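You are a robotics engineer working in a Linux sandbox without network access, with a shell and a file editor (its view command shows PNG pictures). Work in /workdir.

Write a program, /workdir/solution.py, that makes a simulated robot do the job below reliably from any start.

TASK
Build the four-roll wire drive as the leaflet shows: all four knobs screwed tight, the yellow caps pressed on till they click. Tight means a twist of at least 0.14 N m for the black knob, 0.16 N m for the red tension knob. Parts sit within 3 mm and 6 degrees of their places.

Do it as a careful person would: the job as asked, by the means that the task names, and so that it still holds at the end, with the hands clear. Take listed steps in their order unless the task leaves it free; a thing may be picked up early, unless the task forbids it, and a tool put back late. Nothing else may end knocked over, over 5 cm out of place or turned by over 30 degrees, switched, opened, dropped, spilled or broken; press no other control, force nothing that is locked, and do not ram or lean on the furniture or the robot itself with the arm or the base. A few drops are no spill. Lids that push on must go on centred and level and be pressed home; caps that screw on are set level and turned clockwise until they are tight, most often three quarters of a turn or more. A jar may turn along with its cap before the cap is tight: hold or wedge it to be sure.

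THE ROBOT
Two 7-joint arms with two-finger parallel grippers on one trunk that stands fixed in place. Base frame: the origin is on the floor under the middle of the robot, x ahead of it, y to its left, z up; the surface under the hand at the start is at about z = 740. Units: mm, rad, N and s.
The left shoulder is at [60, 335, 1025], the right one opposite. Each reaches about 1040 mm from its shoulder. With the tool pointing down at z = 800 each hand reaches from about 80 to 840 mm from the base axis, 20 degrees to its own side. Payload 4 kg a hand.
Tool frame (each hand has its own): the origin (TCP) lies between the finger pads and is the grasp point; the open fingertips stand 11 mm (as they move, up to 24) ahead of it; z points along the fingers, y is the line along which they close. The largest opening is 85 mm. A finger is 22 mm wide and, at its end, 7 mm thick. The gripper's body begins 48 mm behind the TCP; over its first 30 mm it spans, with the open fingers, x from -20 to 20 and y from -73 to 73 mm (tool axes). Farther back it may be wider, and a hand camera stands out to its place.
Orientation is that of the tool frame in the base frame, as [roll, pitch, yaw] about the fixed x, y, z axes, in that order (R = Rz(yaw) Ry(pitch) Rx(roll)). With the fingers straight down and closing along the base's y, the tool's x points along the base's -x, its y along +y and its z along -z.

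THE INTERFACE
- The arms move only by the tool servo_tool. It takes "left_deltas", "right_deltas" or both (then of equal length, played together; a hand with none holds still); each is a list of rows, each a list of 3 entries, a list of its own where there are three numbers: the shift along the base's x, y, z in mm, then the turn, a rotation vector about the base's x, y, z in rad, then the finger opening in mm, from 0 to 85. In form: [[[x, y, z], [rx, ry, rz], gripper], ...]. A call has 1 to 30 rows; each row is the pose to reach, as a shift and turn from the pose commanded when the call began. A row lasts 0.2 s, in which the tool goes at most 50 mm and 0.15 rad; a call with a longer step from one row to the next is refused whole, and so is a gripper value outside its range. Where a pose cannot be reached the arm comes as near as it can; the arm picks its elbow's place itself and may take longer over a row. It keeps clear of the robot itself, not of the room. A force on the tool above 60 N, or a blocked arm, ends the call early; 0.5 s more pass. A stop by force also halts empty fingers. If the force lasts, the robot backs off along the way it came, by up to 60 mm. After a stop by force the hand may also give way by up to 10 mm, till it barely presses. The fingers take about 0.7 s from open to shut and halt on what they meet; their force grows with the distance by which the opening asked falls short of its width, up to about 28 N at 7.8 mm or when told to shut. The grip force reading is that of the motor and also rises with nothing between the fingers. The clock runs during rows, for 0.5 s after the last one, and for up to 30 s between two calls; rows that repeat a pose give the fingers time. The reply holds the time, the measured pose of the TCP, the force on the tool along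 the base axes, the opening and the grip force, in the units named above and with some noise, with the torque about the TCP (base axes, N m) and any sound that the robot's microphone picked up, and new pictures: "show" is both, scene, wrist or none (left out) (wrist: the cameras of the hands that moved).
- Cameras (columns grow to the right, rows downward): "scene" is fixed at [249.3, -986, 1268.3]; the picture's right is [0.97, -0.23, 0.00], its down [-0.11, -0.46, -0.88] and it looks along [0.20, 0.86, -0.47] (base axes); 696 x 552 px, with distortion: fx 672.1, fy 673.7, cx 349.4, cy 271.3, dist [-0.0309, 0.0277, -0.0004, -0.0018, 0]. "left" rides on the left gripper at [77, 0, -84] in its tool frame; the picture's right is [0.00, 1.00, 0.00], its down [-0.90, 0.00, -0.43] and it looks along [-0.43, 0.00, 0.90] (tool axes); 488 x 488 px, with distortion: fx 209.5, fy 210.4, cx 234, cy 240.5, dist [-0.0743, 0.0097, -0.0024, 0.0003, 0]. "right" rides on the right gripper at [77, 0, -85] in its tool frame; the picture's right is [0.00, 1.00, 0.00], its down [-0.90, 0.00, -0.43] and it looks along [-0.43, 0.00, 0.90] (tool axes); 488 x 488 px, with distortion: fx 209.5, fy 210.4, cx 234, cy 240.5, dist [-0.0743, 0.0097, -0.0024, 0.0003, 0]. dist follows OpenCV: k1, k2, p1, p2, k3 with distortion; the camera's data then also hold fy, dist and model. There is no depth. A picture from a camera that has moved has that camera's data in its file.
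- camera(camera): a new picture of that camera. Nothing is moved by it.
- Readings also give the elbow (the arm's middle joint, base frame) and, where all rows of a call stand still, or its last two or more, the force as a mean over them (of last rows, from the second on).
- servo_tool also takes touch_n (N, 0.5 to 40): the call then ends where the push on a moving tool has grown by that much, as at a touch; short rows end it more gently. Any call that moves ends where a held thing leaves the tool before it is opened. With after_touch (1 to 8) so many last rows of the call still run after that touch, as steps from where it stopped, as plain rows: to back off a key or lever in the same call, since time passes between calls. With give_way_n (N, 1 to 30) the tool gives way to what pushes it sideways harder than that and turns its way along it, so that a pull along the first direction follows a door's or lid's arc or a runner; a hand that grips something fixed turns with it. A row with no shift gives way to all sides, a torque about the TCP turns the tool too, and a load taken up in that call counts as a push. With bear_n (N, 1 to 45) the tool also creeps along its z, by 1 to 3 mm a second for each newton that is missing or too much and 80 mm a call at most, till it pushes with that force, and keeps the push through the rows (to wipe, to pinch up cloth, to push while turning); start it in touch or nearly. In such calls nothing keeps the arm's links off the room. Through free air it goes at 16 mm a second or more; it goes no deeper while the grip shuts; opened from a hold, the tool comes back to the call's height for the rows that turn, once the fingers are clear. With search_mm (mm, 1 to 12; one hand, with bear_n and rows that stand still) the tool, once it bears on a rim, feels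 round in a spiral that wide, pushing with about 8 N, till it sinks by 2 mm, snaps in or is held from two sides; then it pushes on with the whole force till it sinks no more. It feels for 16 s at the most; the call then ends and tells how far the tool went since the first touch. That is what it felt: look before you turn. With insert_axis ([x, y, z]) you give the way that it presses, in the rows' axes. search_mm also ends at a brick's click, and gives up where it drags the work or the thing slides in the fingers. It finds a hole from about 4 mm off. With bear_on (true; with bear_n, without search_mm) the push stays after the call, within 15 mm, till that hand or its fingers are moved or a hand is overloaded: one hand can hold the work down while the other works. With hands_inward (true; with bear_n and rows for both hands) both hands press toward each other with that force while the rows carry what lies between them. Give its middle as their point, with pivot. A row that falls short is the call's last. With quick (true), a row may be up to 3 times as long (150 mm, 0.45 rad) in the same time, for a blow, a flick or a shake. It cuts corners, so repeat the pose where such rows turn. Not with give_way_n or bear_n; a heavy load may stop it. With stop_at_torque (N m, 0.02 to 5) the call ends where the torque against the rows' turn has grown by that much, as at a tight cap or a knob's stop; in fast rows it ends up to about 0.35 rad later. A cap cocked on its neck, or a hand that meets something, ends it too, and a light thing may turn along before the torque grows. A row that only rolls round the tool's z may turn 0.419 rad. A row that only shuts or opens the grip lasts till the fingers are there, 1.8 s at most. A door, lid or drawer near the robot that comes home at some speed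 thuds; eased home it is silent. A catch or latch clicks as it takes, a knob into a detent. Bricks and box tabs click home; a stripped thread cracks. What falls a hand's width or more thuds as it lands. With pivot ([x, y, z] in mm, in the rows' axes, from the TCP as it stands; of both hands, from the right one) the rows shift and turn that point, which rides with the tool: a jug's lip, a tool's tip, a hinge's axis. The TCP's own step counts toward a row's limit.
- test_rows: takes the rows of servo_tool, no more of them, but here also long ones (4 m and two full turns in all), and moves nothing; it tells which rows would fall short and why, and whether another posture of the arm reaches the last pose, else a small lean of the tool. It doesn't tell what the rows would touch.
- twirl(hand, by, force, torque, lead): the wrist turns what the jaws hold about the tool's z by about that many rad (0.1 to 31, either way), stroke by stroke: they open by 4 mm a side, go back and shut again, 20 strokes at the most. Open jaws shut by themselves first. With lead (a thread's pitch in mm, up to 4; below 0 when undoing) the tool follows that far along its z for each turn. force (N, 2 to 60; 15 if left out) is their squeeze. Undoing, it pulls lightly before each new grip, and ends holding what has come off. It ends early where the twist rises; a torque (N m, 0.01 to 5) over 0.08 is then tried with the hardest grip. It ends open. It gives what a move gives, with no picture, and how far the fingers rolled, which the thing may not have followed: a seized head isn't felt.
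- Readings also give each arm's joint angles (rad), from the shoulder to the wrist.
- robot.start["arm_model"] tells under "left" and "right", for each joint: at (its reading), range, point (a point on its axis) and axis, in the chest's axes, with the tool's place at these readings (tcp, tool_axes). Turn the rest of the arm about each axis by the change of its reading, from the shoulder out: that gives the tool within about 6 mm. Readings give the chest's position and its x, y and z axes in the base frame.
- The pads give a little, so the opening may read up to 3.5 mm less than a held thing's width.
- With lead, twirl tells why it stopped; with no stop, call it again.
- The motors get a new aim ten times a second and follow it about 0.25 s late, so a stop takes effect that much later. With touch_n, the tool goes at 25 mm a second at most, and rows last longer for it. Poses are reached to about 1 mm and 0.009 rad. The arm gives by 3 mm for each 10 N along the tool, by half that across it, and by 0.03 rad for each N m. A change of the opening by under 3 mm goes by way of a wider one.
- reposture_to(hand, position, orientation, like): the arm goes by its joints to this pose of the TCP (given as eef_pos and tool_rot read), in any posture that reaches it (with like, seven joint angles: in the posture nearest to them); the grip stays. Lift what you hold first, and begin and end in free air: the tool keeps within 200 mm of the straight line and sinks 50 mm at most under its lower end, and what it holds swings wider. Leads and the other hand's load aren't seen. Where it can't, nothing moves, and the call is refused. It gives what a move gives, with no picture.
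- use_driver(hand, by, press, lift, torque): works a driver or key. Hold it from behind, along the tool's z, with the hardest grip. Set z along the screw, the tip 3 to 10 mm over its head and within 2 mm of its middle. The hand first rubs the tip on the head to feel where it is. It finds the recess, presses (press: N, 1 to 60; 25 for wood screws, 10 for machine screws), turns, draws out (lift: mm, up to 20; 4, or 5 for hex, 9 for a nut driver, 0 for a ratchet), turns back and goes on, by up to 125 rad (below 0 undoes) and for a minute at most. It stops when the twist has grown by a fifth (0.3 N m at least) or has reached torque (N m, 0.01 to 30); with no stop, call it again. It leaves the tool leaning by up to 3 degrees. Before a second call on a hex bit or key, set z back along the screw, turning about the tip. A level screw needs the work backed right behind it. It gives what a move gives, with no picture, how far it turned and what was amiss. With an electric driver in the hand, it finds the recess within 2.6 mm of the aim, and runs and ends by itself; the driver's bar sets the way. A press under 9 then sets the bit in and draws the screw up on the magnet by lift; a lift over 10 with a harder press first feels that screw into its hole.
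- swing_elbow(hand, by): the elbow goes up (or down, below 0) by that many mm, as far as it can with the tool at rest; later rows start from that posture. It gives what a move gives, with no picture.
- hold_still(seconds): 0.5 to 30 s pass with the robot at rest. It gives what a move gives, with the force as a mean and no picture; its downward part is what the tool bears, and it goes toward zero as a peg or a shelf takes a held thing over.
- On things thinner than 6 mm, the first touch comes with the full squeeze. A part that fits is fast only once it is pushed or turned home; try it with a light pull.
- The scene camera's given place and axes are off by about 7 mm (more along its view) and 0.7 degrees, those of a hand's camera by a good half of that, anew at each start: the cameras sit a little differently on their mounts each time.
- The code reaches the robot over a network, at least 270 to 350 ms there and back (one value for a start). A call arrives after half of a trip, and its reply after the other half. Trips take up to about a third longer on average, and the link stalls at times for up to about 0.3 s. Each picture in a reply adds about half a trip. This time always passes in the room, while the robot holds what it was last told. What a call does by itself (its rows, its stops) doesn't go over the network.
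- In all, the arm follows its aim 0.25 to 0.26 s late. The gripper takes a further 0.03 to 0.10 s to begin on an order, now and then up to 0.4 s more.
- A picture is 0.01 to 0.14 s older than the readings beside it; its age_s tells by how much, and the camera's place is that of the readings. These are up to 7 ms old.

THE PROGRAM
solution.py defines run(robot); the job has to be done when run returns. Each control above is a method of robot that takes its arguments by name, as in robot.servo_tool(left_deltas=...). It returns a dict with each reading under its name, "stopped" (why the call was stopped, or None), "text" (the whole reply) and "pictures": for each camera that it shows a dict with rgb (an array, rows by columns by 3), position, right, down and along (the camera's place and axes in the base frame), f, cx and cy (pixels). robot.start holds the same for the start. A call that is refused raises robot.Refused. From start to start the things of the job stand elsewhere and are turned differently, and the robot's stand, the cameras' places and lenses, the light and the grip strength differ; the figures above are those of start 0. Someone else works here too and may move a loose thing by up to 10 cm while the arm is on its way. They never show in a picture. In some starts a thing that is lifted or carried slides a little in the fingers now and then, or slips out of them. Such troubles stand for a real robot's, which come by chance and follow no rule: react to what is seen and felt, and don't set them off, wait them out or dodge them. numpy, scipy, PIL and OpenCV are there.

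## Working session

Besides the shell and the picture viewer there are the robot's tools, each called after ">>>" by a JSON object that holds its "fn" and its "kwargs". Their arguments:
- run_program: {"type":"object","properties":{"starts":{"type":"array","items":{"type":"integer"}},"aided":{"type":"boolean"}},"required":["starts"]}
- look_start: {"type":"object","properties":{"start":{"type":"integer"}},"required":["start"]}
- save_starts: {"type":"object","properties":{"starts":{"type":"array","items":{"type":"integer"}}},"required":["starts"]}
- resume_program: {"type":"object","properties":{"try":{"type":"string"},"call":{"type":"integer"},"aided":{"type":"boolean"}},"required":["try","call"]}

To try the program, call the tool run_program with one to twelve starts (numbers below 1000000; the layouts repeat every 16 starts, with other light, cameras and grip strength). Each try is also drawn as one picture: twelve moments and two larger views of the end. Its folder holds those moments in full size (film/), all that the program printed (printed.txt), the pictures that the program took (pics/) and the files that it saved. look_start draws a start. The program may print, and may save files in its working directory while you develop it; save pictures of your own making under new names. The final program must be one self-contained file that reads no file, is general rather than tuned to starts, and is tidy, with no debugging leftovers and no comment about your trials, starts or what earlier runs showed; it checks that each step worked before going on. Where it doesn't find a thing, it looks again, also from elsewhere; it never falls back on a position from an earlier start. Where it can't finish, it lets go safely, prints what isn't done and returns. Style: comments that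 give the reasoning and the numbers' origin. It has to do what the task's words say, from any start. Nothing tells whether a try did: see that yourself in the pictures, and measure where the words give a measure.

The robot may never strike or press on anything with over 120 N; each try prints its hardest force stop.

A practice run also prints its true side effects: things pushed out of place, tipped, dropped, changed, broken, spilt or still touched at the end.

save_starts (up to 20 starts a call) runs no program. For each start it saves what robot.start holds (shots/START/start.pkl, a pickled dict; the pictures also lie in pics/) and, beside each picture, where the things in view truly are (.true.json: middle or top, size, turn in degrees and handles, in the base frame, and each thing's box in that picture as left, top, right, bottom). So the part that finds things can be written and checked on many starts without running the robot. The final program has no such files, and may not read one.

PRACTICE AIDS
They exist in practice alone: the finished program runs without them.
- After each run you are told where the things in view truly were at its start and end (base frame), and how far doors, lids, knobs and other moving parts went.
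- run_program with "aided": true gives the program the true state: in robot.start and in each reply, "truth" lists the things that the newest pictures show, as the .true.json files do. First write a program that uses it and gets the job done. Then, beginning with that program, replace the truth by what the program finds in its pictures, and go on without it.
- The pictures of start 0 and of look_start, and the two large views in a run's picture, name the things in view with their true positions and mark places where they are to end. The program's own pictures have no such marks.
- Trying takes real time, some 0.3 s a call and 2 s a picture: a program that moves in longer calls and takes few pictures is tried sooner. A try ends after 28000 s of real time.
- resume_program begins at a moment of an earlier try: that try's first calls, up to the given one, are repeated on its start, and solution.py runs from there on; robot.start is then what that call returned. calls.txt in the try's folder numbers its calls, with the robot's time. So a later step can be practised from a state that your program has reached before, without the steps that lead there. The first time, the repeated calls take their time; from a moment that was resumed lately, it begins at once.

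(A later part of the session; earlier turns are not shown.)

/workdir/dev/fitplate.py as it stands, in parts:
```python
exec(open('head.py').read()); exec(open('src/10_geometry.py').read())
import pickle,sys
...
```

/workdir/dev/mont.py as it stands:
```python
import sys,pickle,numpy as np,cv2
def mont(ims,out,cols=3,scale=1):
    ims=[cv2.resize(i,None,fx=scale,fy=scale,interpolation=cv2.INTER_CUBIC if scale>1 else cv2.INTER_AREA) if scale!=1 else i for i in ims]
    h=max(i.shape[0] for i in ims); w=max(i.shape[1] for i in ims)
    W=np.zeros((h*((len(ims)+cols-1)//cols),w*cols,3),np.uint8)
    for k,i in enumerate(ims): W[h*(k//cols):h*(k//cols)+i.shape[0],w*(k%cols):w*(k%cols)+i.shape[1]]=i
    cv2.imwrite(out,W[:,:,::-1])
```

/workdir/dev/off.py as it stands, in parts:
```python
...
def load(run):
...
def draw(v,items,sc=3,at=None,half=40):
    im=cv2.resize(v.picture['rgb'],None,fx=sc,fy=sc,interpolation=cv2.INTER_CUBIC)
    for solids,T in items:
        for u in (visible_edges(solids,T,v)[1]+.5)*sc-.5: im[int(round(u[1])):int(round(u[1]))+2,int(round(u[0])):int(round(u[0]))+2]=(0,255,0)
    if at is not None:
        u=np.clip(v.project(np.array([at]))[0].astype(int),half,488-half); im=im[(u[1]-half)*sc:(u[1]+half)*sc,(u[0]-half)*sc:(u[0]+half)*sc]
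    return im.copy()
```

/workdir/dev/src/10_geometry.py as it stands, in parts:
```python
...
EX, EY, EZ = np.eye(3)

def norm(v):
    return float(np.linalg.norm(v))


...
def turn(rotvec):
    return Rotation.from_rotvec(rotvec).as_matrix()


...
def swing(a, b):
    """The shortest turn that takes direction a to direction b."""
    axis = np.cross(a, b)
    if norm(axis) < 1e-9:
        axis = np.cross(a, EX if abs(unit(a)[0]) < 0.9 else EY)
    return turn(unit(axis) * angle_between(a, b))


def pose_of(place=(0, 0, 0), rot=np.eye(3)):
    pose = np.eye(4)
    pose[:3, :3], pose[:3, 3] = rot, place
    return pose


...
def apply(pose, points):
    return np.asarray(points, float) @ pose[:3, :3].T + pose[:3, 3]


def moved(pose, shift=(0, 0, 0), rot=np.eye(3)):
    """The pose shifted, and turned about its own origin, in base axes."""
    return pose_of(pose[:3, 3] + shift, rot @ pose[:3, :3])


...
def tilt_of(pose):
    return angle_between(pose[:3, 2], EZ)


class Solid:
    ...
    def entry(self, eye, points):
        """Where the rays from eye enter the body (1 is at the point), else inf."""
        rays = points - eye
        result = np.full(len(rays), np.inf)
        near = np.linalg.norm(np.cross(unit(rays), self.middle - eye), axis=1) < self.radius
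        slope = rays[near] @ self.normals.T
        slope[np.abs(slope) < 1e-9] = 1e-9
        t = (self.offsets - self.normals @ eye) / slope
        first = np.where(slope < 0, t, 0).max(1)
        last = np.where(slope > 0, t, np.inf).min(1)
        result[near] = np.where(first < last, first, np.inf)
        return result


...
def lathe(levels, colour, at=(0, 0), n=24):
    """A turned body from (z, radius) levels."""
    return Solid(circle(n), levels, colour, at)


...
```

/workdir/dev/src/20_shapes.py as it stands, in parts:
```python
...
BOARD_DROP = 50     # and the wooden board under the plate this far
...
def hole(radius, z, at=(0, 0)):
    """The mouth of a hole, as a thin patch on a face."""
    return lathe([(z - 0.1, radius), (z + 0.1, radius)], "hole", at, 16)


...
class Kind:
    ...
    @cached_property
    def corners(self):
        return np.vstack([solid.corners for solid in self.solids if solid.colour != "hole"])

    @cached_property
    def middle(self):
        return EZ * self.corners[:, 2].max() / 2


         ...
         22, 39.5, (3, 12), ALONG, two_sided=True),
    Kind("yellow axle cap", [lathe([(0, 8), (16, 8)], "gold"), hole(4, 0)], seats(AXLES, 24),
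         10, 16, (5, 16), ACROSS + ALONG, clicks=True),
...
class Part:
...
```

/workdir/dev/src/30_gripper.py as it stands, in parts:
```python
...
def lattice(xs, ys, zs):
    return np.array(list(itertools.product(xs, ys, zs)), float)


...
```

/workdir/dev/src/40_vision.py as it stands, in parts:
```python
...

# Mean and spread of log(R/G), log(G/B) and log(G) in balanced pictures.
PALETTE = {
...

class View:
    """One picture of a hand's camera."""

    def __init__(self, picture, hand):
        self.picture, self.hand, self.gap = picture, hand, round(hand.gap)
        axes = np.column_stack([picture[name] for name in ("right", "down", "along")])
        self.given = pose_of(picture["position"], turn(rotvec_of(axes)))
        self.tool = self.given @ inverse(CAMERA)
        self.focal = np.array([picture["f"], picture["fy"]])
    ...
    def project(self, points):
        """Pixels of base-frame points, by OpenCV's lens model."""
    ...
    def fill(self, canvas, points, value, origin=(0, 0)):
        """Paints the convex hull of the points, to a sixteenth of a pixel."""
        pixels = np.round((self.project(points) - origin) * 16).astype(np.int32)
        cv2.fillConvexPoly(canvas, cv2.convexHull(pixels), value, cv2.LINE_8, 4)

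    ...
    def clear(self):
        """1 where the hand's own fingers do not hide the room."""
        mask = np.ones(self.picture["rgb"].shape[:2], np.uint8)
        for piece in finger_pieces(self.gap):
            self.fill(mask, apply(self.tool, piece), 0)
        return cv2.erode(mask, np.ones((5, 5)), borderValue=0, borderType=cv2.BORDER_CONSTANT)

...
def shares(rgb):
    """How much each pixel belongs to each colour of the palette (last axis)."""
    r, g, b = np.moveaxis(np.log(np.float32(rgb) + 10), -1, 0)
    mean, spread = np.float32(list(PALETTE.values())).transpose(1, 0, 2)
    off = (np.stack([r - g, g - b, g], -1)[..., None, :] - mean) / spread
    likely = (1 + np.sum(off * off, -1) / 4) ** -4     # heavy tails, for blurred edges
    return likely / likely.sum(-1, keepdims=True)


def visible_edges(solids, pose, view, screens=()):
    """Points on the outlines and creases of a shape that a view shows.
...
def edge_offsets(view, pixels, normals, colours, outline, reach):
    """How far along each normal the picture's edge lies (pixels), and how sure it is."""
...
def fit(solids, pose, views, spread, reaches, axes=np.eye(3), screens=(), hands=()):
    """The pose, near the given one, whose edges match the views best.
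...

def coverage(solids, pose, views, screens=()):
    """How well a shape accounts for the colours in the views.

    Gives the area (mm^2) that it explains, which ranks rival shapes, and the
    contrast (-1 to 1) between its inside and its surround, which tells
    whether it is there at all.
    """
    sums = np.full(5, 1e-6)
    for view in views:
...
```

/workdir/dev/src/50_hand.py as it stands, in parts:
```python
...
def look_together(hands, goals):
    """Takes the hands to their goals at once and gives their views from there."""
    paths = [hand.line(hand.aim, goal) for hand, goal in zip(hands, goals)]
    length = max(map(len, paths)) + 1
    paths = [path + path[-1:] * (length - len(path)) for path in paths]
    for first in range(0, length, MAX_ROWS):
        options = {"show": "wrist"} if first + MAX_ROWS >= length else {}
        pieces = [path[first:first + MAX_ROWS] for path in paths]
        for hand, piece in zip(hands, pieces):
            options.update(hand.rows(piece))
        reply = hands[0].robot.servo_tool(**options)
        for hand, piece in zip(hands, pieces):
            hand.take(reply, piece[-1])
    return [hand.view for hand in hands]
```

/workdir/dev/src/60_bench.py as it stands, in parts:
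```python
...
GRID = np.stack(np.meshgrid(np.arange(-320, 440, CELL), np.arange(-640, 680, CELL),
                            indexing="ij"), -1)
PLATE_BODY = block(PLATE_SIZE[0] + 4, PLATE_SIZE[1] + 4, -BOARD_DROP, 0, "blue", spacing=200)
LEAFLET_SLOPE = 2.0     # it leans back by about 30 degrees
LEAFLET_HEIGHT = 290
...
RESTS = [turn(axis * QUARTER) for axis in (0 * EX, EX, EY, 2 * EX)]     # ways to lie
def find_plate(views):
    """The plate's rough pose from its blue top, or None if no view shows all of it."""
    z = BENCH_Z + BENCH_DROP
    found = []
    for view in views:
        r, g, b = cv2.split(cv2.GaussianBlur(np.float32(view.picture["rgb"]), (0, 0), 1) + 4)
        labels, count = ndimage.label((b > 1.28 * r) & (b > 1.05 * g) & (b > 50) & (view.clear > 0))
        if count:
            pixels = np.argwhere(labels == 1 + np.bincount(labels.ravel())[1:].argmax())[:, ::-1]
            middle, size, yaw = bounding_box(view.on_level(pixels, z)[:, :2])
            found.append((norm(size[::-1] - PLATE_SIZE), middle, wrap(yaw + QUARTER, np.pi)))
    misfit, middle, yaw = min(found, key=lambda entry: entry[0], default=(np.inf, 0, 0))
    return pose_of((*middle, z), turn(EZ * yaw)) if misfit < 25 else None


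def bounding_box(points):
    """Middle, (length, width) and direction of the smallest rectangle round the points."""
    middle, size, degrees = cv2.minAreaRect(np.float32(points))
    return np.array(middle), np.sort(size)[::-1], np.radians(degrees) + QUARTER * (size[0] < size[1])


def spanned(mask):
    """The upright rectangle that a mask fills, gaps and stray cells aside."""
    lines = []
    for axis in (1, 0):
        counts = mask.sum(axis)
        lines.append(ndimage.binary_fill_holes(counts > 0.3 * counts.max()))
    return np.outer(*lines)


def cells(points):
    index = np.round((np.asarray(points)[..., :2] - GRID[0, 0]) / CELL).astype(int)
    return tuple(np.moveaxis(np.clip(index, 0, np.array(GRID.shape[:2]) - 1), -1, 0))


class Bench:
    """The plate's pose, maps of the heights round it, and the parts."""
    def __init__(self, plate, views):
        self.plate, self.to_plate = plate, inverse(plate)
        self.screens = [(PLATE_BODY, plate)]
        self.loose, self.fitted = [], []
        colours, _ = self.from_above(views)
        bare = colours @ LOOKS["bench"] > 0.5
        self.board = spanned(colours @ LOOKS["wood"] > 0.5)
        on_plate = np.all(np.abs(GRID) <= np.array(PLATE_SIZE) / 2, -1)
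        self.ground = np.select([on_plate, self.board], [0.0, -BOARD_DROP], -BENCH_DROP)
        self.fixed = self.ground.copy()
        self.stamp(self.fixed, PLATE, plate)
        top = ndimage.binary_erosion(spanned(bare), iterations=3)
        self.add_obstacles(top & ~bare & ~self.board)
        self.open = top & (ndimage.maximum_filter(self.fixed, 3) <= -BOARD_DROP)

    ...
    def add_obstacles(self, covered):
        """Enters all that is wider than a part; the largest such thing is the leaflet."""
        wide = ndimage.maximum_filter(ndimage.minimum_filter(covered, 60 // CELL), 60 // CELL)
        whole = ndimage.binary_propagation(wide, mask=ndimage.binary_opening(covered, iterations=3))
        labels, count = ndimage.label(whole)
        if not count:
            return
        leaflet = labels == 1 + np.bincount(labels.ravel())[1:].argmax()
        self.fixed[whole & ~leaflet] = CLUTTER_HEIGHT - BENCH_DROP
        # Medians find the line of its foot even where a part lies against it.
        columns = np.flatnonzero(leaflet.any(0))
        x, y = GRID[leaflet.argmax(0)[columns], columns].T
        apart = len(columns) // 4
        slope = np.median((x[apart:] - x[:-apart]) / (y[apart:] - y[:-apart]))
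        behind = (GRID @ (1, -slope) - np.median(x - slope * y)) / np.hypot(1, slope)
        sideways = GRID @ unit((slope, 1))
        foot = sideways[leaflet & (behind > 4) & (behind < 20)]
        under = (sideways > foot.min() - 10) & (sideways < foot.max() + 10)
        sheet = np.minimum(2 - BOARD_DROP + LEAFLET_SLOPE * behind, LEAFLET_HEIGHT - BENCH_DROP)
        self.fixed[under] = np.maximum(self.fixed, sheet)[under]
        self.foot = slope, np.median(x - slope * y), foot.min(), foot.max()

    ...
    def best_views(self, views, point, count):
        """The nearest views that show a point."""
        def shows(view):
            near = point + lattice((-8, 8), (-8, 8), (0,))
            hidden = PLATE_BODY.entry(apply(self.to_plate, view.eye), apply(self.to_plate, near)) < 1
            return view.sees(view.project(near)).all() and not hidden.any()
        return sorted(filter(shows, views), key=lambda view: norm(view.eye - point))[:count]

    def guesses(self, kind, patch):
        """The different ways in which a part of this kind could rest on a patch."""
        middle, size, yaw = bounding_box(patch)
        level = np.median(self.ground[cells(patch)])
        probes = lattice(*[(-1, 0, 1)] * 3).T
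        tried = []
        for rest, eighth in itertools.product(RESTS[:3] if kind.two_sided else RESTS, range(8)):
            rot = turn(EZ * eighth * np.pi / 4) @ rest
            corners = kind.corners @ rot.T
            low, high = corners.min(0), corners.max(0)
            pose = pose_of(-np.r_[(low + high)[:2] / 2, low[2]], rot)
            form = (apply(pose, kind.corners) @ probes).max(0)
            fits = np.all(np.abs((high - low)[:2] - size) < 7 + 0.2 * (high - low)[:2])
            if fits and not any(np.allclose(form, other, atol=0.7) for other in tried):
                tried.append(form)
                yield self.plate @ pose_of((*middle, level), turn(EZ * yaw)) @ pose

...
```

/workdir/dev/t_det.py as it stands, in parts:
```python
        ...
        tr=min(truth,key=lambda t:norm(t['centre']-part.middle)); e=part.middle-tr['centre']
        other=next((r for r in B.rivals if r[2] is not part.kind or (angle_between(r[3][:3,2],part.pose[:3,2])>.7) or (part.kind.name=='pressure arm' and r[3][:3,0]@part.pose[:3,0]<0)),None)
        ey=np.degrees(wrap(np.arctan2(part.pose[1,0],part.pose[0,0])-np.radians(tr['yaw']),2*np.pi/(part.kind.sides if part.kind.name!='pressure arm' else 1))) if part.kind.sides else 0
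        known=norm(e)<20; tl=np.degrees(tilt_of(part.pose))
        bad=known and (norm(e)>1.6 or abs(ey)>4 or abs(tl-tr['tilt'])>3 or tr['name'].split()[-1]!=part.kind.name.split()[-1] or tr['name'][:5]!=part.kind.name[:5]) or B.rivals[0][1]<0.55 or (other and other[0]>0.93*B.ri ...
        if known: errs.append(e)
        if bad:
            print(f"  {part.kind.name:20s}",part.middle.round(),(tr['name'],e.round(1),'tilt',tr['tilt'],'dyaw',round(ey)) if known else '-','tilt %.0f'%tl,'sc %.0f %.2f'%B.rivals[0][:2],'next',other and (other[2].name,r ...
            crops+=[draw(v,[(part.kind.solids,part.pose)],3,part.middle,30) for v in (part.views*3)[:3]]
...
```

View /workdir/pics/b.png

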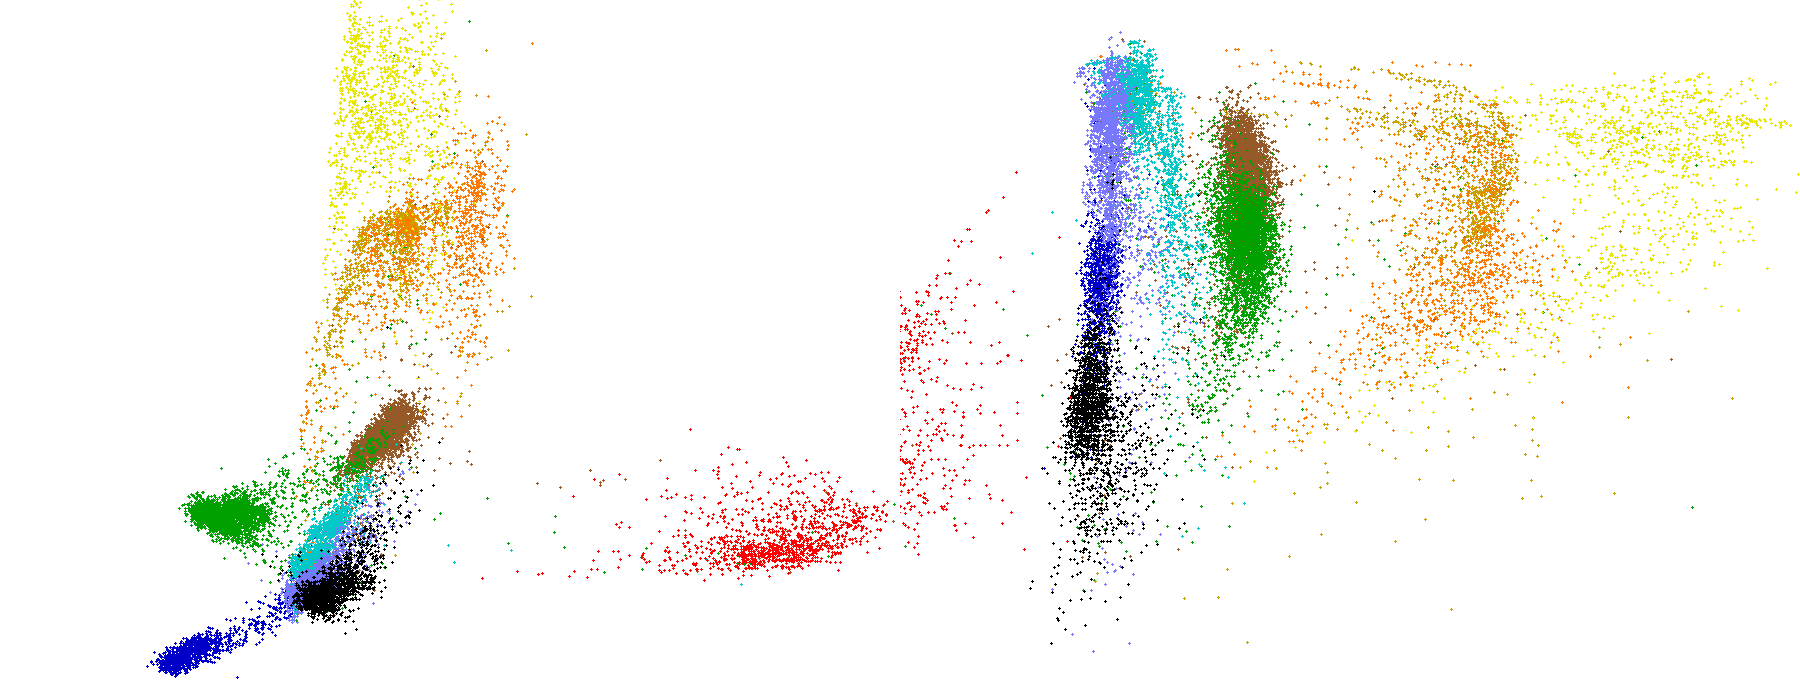

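```bash
cd /workdir/dev && python3 - <<'EOF'
import re
s=open('src/40_vision.py').read()
a=s.index("# Mean and spread"); b=s.index("class View")
s=s[:a]+'''# Mean and spread of redness, yellowness and brightness (see shares) in balanced pictures.
PALETTE = {
    "wood": ((0.16, 0.24, 5.05), (0.04, 0.028, 0.3)),
    "green": ((-0.14, 0.24, 4.7), (0.045, 0.035, 0.35)),
    "rim": ((0.01, 0.24, 4.8), (0.05, 0.025, 0.3)),     # the two blurred together
    "blue": ((-0.22, 0.0, 4.65), (0.05, 0.03, 0.3)),
    "brass": ((0.23, 0.58, 4.85), (0.1, 0.08, 0.4)),
    "yellow": ((0.16, 0.9, 5.1), (0.08, 0.12, 0.35)),
    "red": ((0.92, -0.35, 4.25), (0.13, 0.1, 0.35)),
    "white": ((0.02, 0.06, 5.35), (0.03, 0.025, 0.15)),
    "shade": ((0.07, 0.11, 4.9), (0.045, 0.03, 0.25)),  # white that faces away from the light
    "steel": ((0.02, 0.02, 5.05), (0.04, 0.03, 0.25)),
    "black": ((0.06, 0.0, 4.15), (0.05, 0.045, 0.22)),
}

# The colours that each surface may take on: metal mirrors its surroundings, white greys.
LOOKS = {
    surface: np.float32([colours.get(colour, 0) for colour in PALETTE])
    for surface, colours in {
        "wood": {"wood": 1, "rim": 0.5},
        "bench": {"wood": 1, "green": 1, "rim": 1},
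        "blue": {"blue": 1},
        "brass": {"brass": 1, "yellow": 0.7},
        "yellow": {"yellow": 1, "brass": 0.7},
        "red": {"red": 1},
        "white": {"white": 1, "shade": 1, "steel": 0.9, "black": 0.3},
        "steel": {"white": 0.9, "shade": 0.9, "steel": 1, "black": 0.6},
        "pin": {"white": 0.6, "shade": 1, "steel": 1, "black": 1},
        "black": {"black": 1, "shade": 0.3, "steel": 0.3},
        "hole": dict.fromkeys(PALETTE, 0.7),
    }.items()}


'''+s[b:]
s=s.replace("np.stack([r - g, g - b, g], -1)","np.stack([r - g, g - b - (r - g) / 2, g], -1)")
a=s.index("def coverage")
s=s[:a]+'''def judge(solids, pose, views, screens=()):
    """How well a shape accounts for the views.

    Gives its merit, which ranks rival shapes: the area (mm^2) whose colours it
    explains, with a bonus for each edge that is really there. Also gives the
    contrast (-1 to 1) between its inside and its surround, which tells whether
    it is there at all.
    """
    merit, insides, rings = 0, [[0]], [[0]]
    for view in views:
        _, pixels, *edges = visible_edges(solids, pose, view, screens)
        if not len(pixels):
            continue
        offsets, sure = edge_offsets(view, pixels, *edges, 2)
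        merit += 4 * np.sum(sure * np.exp(-(offsets / 0.9) ** 2) - 0.3)
        pixels = view.project(apply(pose, np.vstack([solid.corners for solid in solids])))
        low, high = np.clip([pixels.min(0) - 5, pixels.max(0) + 6], 0, len(view.clear)).astype(int)
        window = np.s_[low[1]:high[1], low[0]:high[0]]
        valid = view.clear[window].copy()
        for solid, place in screens:
            view.fill(valid, apply(place, solid.corners), 0, low)
        labels = np.zeros_like(valid)
        depths = [norm(apply(pose, solid.middle) - view.eye) for solid in solids]
        for index in np.argsort(depths)[::-1].tolist():
            if solids[index].colour != "hole":
                view.fill(labels, apply(pose, solids[index].corners), index + 1, low)
        looks = np.array([LOOKS[solid.colour] for solid in solids[:1] + solids])
        own = np.sum(shares(view.picture["rgb"][window] * view.hand.gain) * looks[labels], 2)
        away = np.where(valid, ndimage.distance_transform_edt(labels == 0), np.inf)
        insides.append(own[away == 0])
        rings.append(own[(away > 1) & (away < 4)])
        merit += np.sum(insides[-1] - 0.4) * (depths[0] / view.focal[0]) ** 2
    contrast = np.concatenate(insides).mean() - np.concatenate(rings).mean()
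    return merit / max(len(views), 1), contrast


'''
open('src/40_vision.py','w').write(s)
s=open('src/20_shapes.py').read()
s=s.replace('(16, 8)], "gold")','(16, 8)], "yellow")').replace('"gold"','"brass"').replace('''lathe([(0, 7.4), (7.2, 7.4)], "brass")],''','''lathe([(0, 7.4), (7.2, 7.4)], "brass"), hole(3.3, 0)],''')
s=s.replace('''    def corners(self):
        return np.vstack([solid.corners for solid in self.solids if solid.colour != "hole"])
''','''    def points(self):
        """Points along all its edges."""
        return np.vstack([np.vstack([solid.corners, solid.points])
                          for solid in self.solids if solid.colour != "hole"])
''').replace("self.corners[:, 2].max()","self.points[:, 2].max()")
open('src/20_shapes.py','w').write(s)
s=open('src/60_bench.py').read()
s=s.replace("LEAFLET_SLOPE = 2.0     # it leans back by about 30 degrees","LEAFLET_SLOPE = 1.75    # two pictures show it leaning back by 30 degrees")
s=s.replace('''        lines.append(ndimage.binary_fill_holes(counts > 0.3 * counts.max()))
''','''        lines.append(largest(counts > 0.15 * counts.max()))
''').replace('''def spanned(mask):''','''def largest(mask):
    """The largest connected piece of a mask."""
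    labels, _ = ndimage.label(mask)
    return labels == 1 + np.bincount(labels.ravel(), minlength=2)[1:].argmax()


def spanned(mask):''')
s=s.replace('''        labels, count = ndimage.label((b > 1.28 * r) & (b > 1.05 * g) & (b > 50) & (view.clear > 0))
        if count:
            pixels = np.argwhere(labels == 1 + np.bincount(labels.ravel())[1:].argmax())[:, ::-1]
''','''        blue = largest((b > 1.28 * r) & (b > 1.05 * g) & (b > 50) & (view.clear > 0))
        if blue.any():
            pixels = np.argwhere(blue)[:, ::-1]
''')
s=s.replace('''        labels, count = ndimage.label(whole)
        if not count:
            return
        leaflet = labels == 1 + np.bincount(labels.ravel())[1:].argmax()
''','''        leaflet = largest(whole)
        if not leaflet.any():
            return
''')
s=s.replace("self.open = top & (ndimage.maximum_filter(self.fixed, 3) <= -BOARD_DROP)","self.open = top & ~ndimage.binary_dilation(on_plate | (self.fixed > self.ground))")
a=s.index("    def guesses(")
s=s[:a]+'''    def rests(self, kind, pose):
        """The ways to lie at about this pose: flat on each level there, or leaning on the edge."""
        pose = self.to_plate @ pose
        middle, up = apply(pose, kind.middle), pose[2, :3]
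        flat = swing(pose[:3, :3] @ (up * (np.abs(up) == np.abs(up).max())), EZ) @ pose[:3, :3]

        def lying(rot):
            pose = pose_of(middle - rot @ kind.middle, rot)
            points = apply(pose, kind.points)
            under = self.ground[cells(points)]
            return pose, under, points[:, 2]

        pose, under, heights = lying(flat)
        levels = np.unique(under)
        found = [moved(pose, EZ * (level - heights.min())) for level in levels
                 if np.mean(under == level) > 0.3 and np.mean(under > level) < 0.15]
        if len(levels) > 1:
            edges = GRID[self.board]
            beyond = np.r_[middle[:2] - edges.max(0), edges.min(0) - middle[:2]]
            hinge = (EY, -EX, -EY, EX)[beyond.argmax()]
            for tilt in np.arange(0.02, 1.0, 0.01):     # tip it over the edge till it touches down
                pose, under, heights = lying(turn(hinge * tilt) @ flat)
                gaps = heights - under
                if under[gaps.argmin()] == levels[0]:
                    found.append(moved(pose, -EZ * gaps.min()))
                    break
        return [self.plate @ pose for pose in found]

    def guesses(self, kind, patch, slack):
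        """The different ways in which a part of this kind could cover a patch."""
        middle, size, yaw = bounding_box(patch)
        probes = lattice(*[(-1, 0, 1)] * 3).T
        shape = kind.solids[:1] if kind.two_sided else kind.solids
        tried = []
        for rest, eighth in itertools.product(RESTS, range(8)):
            rot = turn(EZ * eighth * np.pi / 4) @ rest
            extent = np.ptp(kind.points @ rot.T, axis=0)[:2]
            sides = np.ptp(kind.points @ rest.T, axis=0)[:2]
            if np.any(np.abs(extent - size) > slack + 0.2 * extent):
                continue
            if eighth % 2 and sides.max() > 1.3 * sides.min():  # the patch shows its direction
                continue
            pose = pose_of(-rot @ kind.middle, rot)
            form = [(apply(pose, solid.corners) @ probes).max(0) for solid in shape]
            if not any(np.allclose(form, other, atol=0.9) for other in tried):
                tried.append(form)
                yield self.plate @ pose_of((*middle, 0), turn(EZ * yaw)) @ pose

    def settle(self, kind, pose, views, reaches):
        """Fits each way of resting near a pose; gives (merit, contrast, pose) of each."""
        results = []
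        for rest in self.rests(kind, pose):
            up = rest[:3, np.abs(rest[2, :3]).argmax()]
            rest = fit(kind.solids, rest, views, (8, 8, 0, 0, 0, 0.4), reaches,
                       swing(EZ, up * np.sign(up[2])), self.screens)
            results.append((*judge(kind.solids, rest, views, self.screens), rest))
        return results

    def identify(self, patch, colour, views, kinds):
        """The part that explains a patch best, or None."""
        views = self.best_views(views, apply(self.plate, (*patch.mean(0), 10 - BOARD_DROP)), 4)
        kinds = [kind for kind in kinds if colour @ LOOKS[kind.solids[0].colour] > 0.35]
        for slack in (5, 18):   # the patch may be cut short, or run into a neighbour
            rivals = [(*result, kind) for kind in kinds for pose in self.guesses(kind, patch, slack)
                      for result in self.settle(kind, pose, views, (slack / 2 + 2, 3, 2))]
            rivals = [(*result, kind) for _, _, pose, kind in sorted(rivals, key=first)[-4:]
                      for result in self.settle(kind, pose, views, (3, 2, 1.5))]
            self.rivals = sorted(rivals, key=first)[::-1]
            _, contrast, pose, kind = max(rivals, key=first, default=(0, 0, None, None))
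            if contrast > 0.4:
                return Part(kind, pose, views)
        return None


'''
s=s.replace("key=lambda entry: entry[0]","key=first")
open('src/60_bench.py','w').write(s)
s=open('src/10_geometry.py').read()
s=s.replace('''def norm(v):''','''def first(entry):
    return entry[0]


def norm(v):''')
open('src/10_geometry.py','w').write(s)
s=open('t_det.py').read()
s=s.replace("r[2] is not","r[3] is not").replace("r[3][:3","r[2][:3").replace("other[2].name","other[3].name").replace("tilt_of(other[3])","tilt_of(other[2])").replace(" and 'arm' not in part.kind.name","").replace("0.93*","0.95*").replace("<0.55","<0.5")
open('t_det.py','w').write(s)
EOF
sed -i 's/first = np.where(slope < 0/enters = np.where(slope < 0/; s/last = np.where(slope > 0/leaves = np.where(slope > 0/; s/np.where(first < last, first, np.inf)/np.where(enters < leaves, enters, np.inf)/' src/10_geometry.py
sed -i 's/for first in range(0, length/for start in range(0, length/; s/if first + MAX_ROWS/if start + MAX_ROWS/; s/path\[first:first + MAX_ROWS\]/path[start:start + MAX_ROWS]/' src/50_hand.py
python3 t_det.py 0 1 2 3 4 5 6 7 8 9 10 11 | cut -c1-200
```

```text
== 0 board [-194 -390] [136 390] open [-222 -460] [290 654] foot [  -0.14  177.86 -283.78  145.28] 18 patches
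  pressure arm         [ 568. -467.  757.] ('pressure arm', array([-4.2, 11.3, -5.9]), 'tilt', 9, 'dyaw', -4) tilt 81 sc 1598 0.60 next ('pressure arm', 1498, 100) 5 3
  pressure arm         [567. 309. 759.] ('pressure arm', array([ 7.4, -1.3, -7.6]), 'tilt', 0, 'dyaw', -4) tilt 90 sc 1222 0.54 next ('pressure arm', 786, 90) 7 4
  counts [0, 0, 0, 0, 0, 0, 0, 0, 0, 0] err [ 0.2   1.1  -0.96] [2.14 2.68 2.22] t 0.8 0.8 7.5
== 1 board [-194 -390] [136 390] open [-224 -460] [288 652] foot [  -0.05  198.95 -280.03  146.65] 18 patches
  pressure arm         [ 451. -506.  759.] ('pressure arm', array([ 6.3,  1.1, -7.2]), 'tilt', 9, 'dyaw', 3) tilt 90 sc 994 0.41 next ('pressure arm', -66, 90) 5 4
  counts [0, 0, 0, 0, 0, 0, 0, 0, 0, 0] err [ 0.97  0.33 -0.51] [1.39 0.45 1.73] t 0.9 0.9 8.1
== 2 board [-194 -390] [136 390] open [-222 -460] [312 652] foot [   0.  206. -122.  648.] 19 patches
  pressure arm         [ 706. -345.  767.] ('pressure arm', array([ 1.6,  0.5, -0.1]), 'tilt', 0, 'dyaw', 0) tilt 0 sc 2327 0.90 next ('pressure arm', 2172, 0) 5 4
  none [192.36 234.16] 340 [0.   0.01 0.01 0.   0.   0.   0.   0.52 0.3  0.16 0.  ]
  counts [0, 0, 0, 0, 0, 0, 0, 0, 0, 0] err [ 0.99  0.63 -0.14] [0.36 0.35 0.01] t 0.9 0.9 7.9
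== 3 board [-194 -390] [136 388] open [-222 -460] [294 652] foot [  -0.11  190.86 -285.86  143.25] 19 patches
  none [-217.07  294.67] 54 [0.05 0.   0.03 0.   0.69 0.04 0.   0.   0.04 0.01 0.14]
  pressure arm         [ 380. -525.  760.] ('pressure arm', array([-2.7, -6.9, -7.3]), 'tilt', 0, 'dyaw', -179) tilt 90 sc 1684 0.63 next ('pressure arm', 221, 90) 2 4
  none [121.22 569.72] 378 [0.04 0.   0.01 0.   0.32 0.02 0.01 0.   0.06 0.02 0.53]
  counts [0, 0, 0, 0, 0, 0, 0, 0, -1, 0] err [-0.51 -0.06 -0.33] [0.66 1.83 1.87] t 0.9 0.8 7.6
== 4 board [-194 -390] [136 390] open [-222 -460] [292 652] foot [   0.11  190.63 -163.31  263.39] 18 patches
  counts [0, 0, 0, 0, 0, 0, 0, 0, 0, 0] err [-0.33 -0.45  0.08] [0.31 0.47 0.29] t 0.9 0.9 8.6
== 5 board [-194 -390] [136 390] open [-222 -460] [288 652] foot [   0.  190. -278.  146.] 19 patches
  grooved drive roll   [ 407. -431.  746.] ('grooved drive roll', array([0.7, 1.6, 0.2]), 'tilt', 0, 'dyaw', 0) tilt 0 sc 1364 0.77 next ('white gear', 571, 12) 4 4
  pressure arm         [ 498. -383.  760.] ('pressure arm', array([ 6.5, -3.2, -7.3]), 'tilt', 0, 'dyaw', 0) tilt 90 sc 1618 0.59 next ('pressure arm', 381, 90) 5 4
  pressure arm         [517. 405. 750.] ('pressure arm', array([ -7.6,  -0.7, -14.3]), 'tilt', 7, 'dyaw', -180) tilt 90 sc 1287 0.52 next ('pressure arm', 249, 93) 8 3
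  none [143.67 -15.07] 60 [0.05 0.07 0.06 0.01 0.37 0.02 0.   0.   0.07 0.01 0.35]
  black knob           [601. -26. 752.] ('black knob', array([ 7.6,  0.7, -0.8]), 'tilt', 90, 'dyaw', 0) tilt 0 sc 354 0.44 next None 4 4
  counts [0, 0, 0, 0, 0, 0, 0, 0, 0, 0] err [ 0.66  0.53 -1.18] [3.11 1.07 3.87] t 1.0 1.0 9.9
== 6 board [-194 -390] [136 388] open [-222 -460] [292 652] foot [  -0.06  200.56 -140.34  284.78] 19 patches
  none [-210.6  -177.71] 166 [0.   0.03 0.02 0.   0.   0.   0.   0.11 0.49 0.19 0.15]
  none [-212.43  144.21] 115 [0.   0.04 0.01 0.01 0.   0.   0.02 0.   0.03 0.1  0.79]
  pressure arm         [ 317. -234.  767.] ('pressure arm', array([-0.3,  0.3,  0.1]), 'tilt', 0, 'dyaw', 0) tilt 0 sc 2411 0.78 next ('pressure arm', 2327, 0) 4 4
  none [105.84 -70.78] 644 [0.04 0.01 0.01 0.   0.   0.   0.   0.01 0.16 0.45 0.31]
  pressure arm         [582. 344. 758.] ('pressure arm', array([ 3.1, -7.9, -7.9]), 'tilt', 9, 'dyaw', -173) tilt 95 sc 1206 0.50 next ('pressure arm', 710, 85) 5 4
  none [120.06 569.72] 424 [0.05 0.   0.01 0.   0.38 0.02 0.01 0.   0.03 0.03 0.47]
  black pressure roll  [ 587. -264.  752.] ('black knob', array([-0.5, -5.2, -0. ]), 'tilt', 0, 'dyaw', 0) tilt 18 sc 260 0.51 next ('grooved drive roll', -63, 18) 2 4
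  counts [0, 0, 0, -1, 0, -1, 1, 0, -2, 0] err [ 0.14 -0.65 -0.52] [0.91 2.59 2.12] t 0.9 0.9 13.7
== 7 board [-194 -390] [136 388] open [-224 -460] [290 652] foot [   0.03  173.38 -187.47  242.75] 18 patches
  counts [0, 0, 0, 0, 0, 0, 0, 0, 0, 0] err [ 0.66 -0.38  0.07] [0.36 0.28 0.14] t 0.9 0.9 8.6
== 8 board [-194 -390] [136 388] open [-222 -460] [288 652] foot [   0.05  175.07 -250.46  176.21] 18 patches
  brass wire guide     [ 291. -379.  768.] ('brass wire guide', array([-0.2, -0.1,  0. ]), 'tilt', 0, 'dyaw', -5) tilt 0 sc 347 0.79 next None 4 4
  black pressure roll  [ 587. -516.  752.] ('black pressure roll', array([-2.9,  1.6,  5.7]), 'tilt', 0, 'dyaw', 0) tilt 17 sc 784 0.77 next ('black knob', 445, 59) 6 4
  counts [0, 0, 0, 0, 0, 0, 0, 0, 0, 0] err [-0.46  0.12  0.36] [0.65 0.42 1.37] t 0.9 0.8 9.0
== 9 board [-194 -390] [136 388] open [-224 -460] [290 654] foot [   0.  216. -244.  184.] 19 patches
  pressure arm         [633. 363. 759.] ('pressure arm', array([-7.8,  1.5, -7.5]), 'tilt', 0, 'dyaw', -180) tilt 90 sc 1218 0.52 next ('pressure arm', 971, 90) 8 4
  none [120.97 570.01] 354 [0.03 0.   0.01 0.   0.28 0.01 0.01 0.   0.07 0.03 0.56]
  counts [0, 0, 0, 0, 0, 0, 0, 0, 0, 0] err [-0.8  -0.24 -0.5 ] [1.84 0.5  1.82] t 0.9 0.8 7.8
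== 10 board [-194 -390] [134 390] open [-224 -460] [288 654] foot [  -0.02  184.81 -289.8   138.49] 18 patches
  pressure arm         [416. 440. 752.] ('pressure arm', array([  2.6, -15.5,  -6.7]), 'tilt', 32, 'dyaw', -180) tilt 83 sc 1785 0.56 next ('pressure arm', 1274, 118) 5 4
  counts [0, 0, 0, 0, 0, 0, 0, 0, 0, 0] err [ 0.53 -1.43 -1.01] [0.57 3.65 1.47] t 0.9 0.8 8.9
== 11 board [-194 -390] [134 388] open [-224 -460] [286 652] foot [   0.  198. -256.  170.] 19 patches
  none [120.58 570.66] 400 [0.05 0.   0.01 0.   0.37 0.02 0.01 0.   0.05 0.01 0.48]
  counts [0, 0, 0, 0, 0, 0, 0, 0, 0, 0] err [-0.02  0.7   0.  ] [0.38 0.27 0.1 ] t 0.9 0.8 8.5
```

View /workdir/pics/a.png

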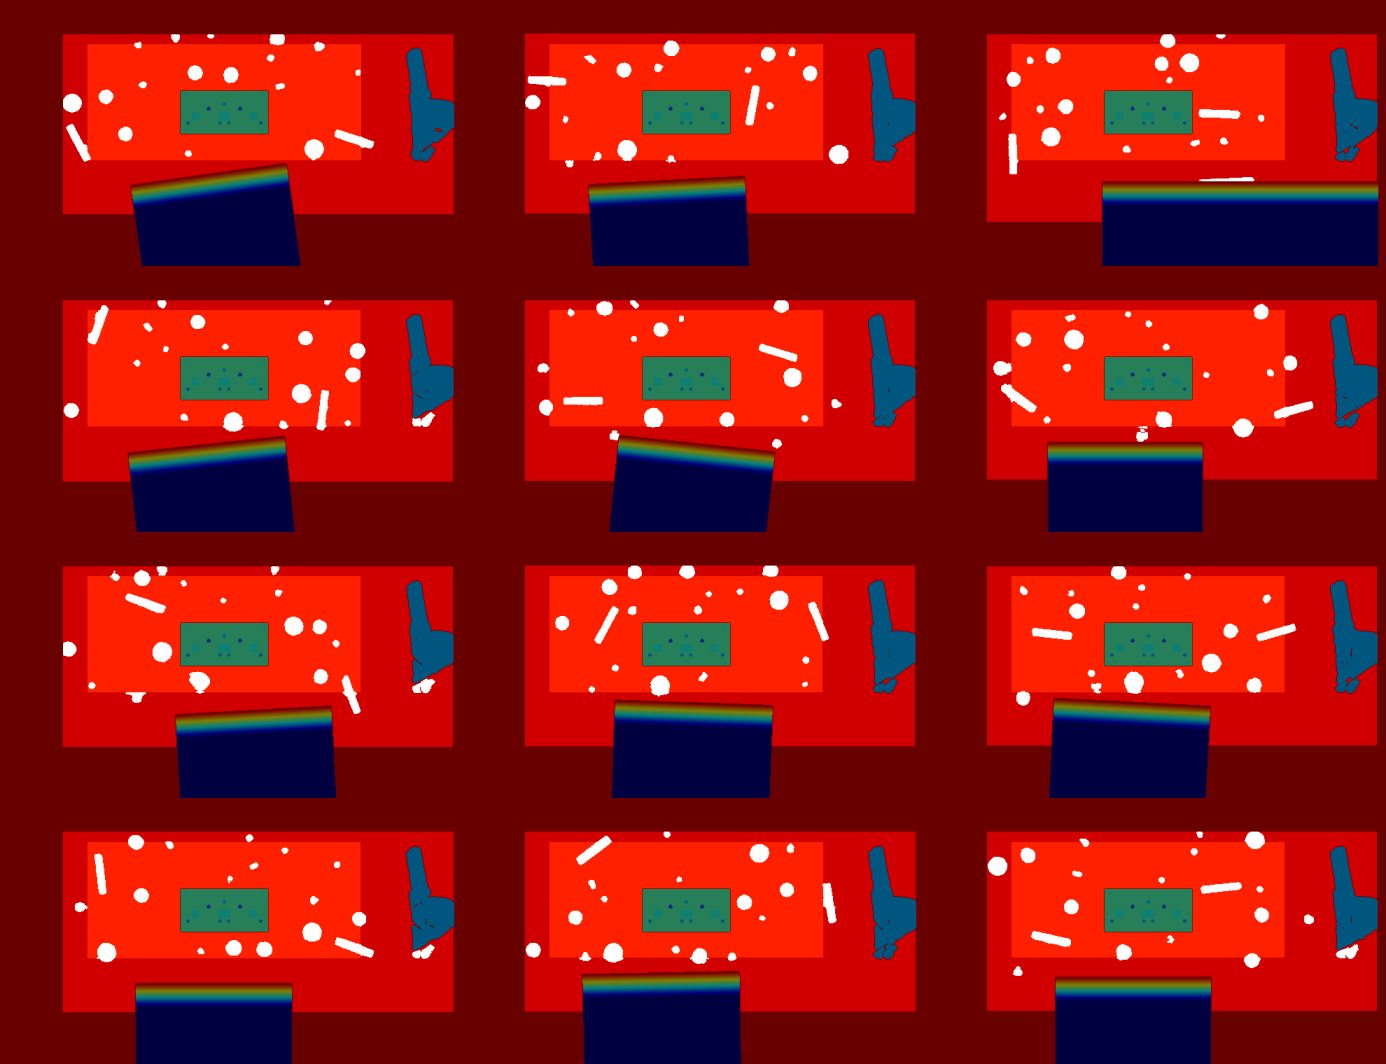

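```bash
cd /workdir/dev && cat > t_px.py <<'EOF'
from off import *
ims0,M=pickle.load(open('mos.pkl','rb')); crops=[]
COL=np.array([(190,140,70),(0,150,0),(120,160,0),(0,0,200),(255,140,0),(255,255,0),(255,0,0),(255,255,255),(255,150,255),(150,150,200),(0,0,0)]+[(0,70,70),(90,50,0),(0,255,255)])[:len(PALETTE)]
for s,xy in ((6,(-212,144)),(6,(106,-70)),(6,(152,-250)),(6,(-212,-178)),(3,(-217,294)),(5,(155,-17))):
    hands,views,truth=load(f'007_start{s}'); P,m=M[s]
    for h,(a,b) in zip(hands,m): h.mount,h.gain=a,b
    B=Bench(P,views[2:]); X=apply(P,(*xy,-45))
    for v in (B.best_views(views,X,4)*2)[:4]:
        c=draw(v,[],1,X,30); crops+=[c,np.uint8(shares(c*v.hand.gain)@COL)]
mont(crops,'../pics/b.png',8,3)
EOF
python3 t_px.py
```

```text
(no output)
```

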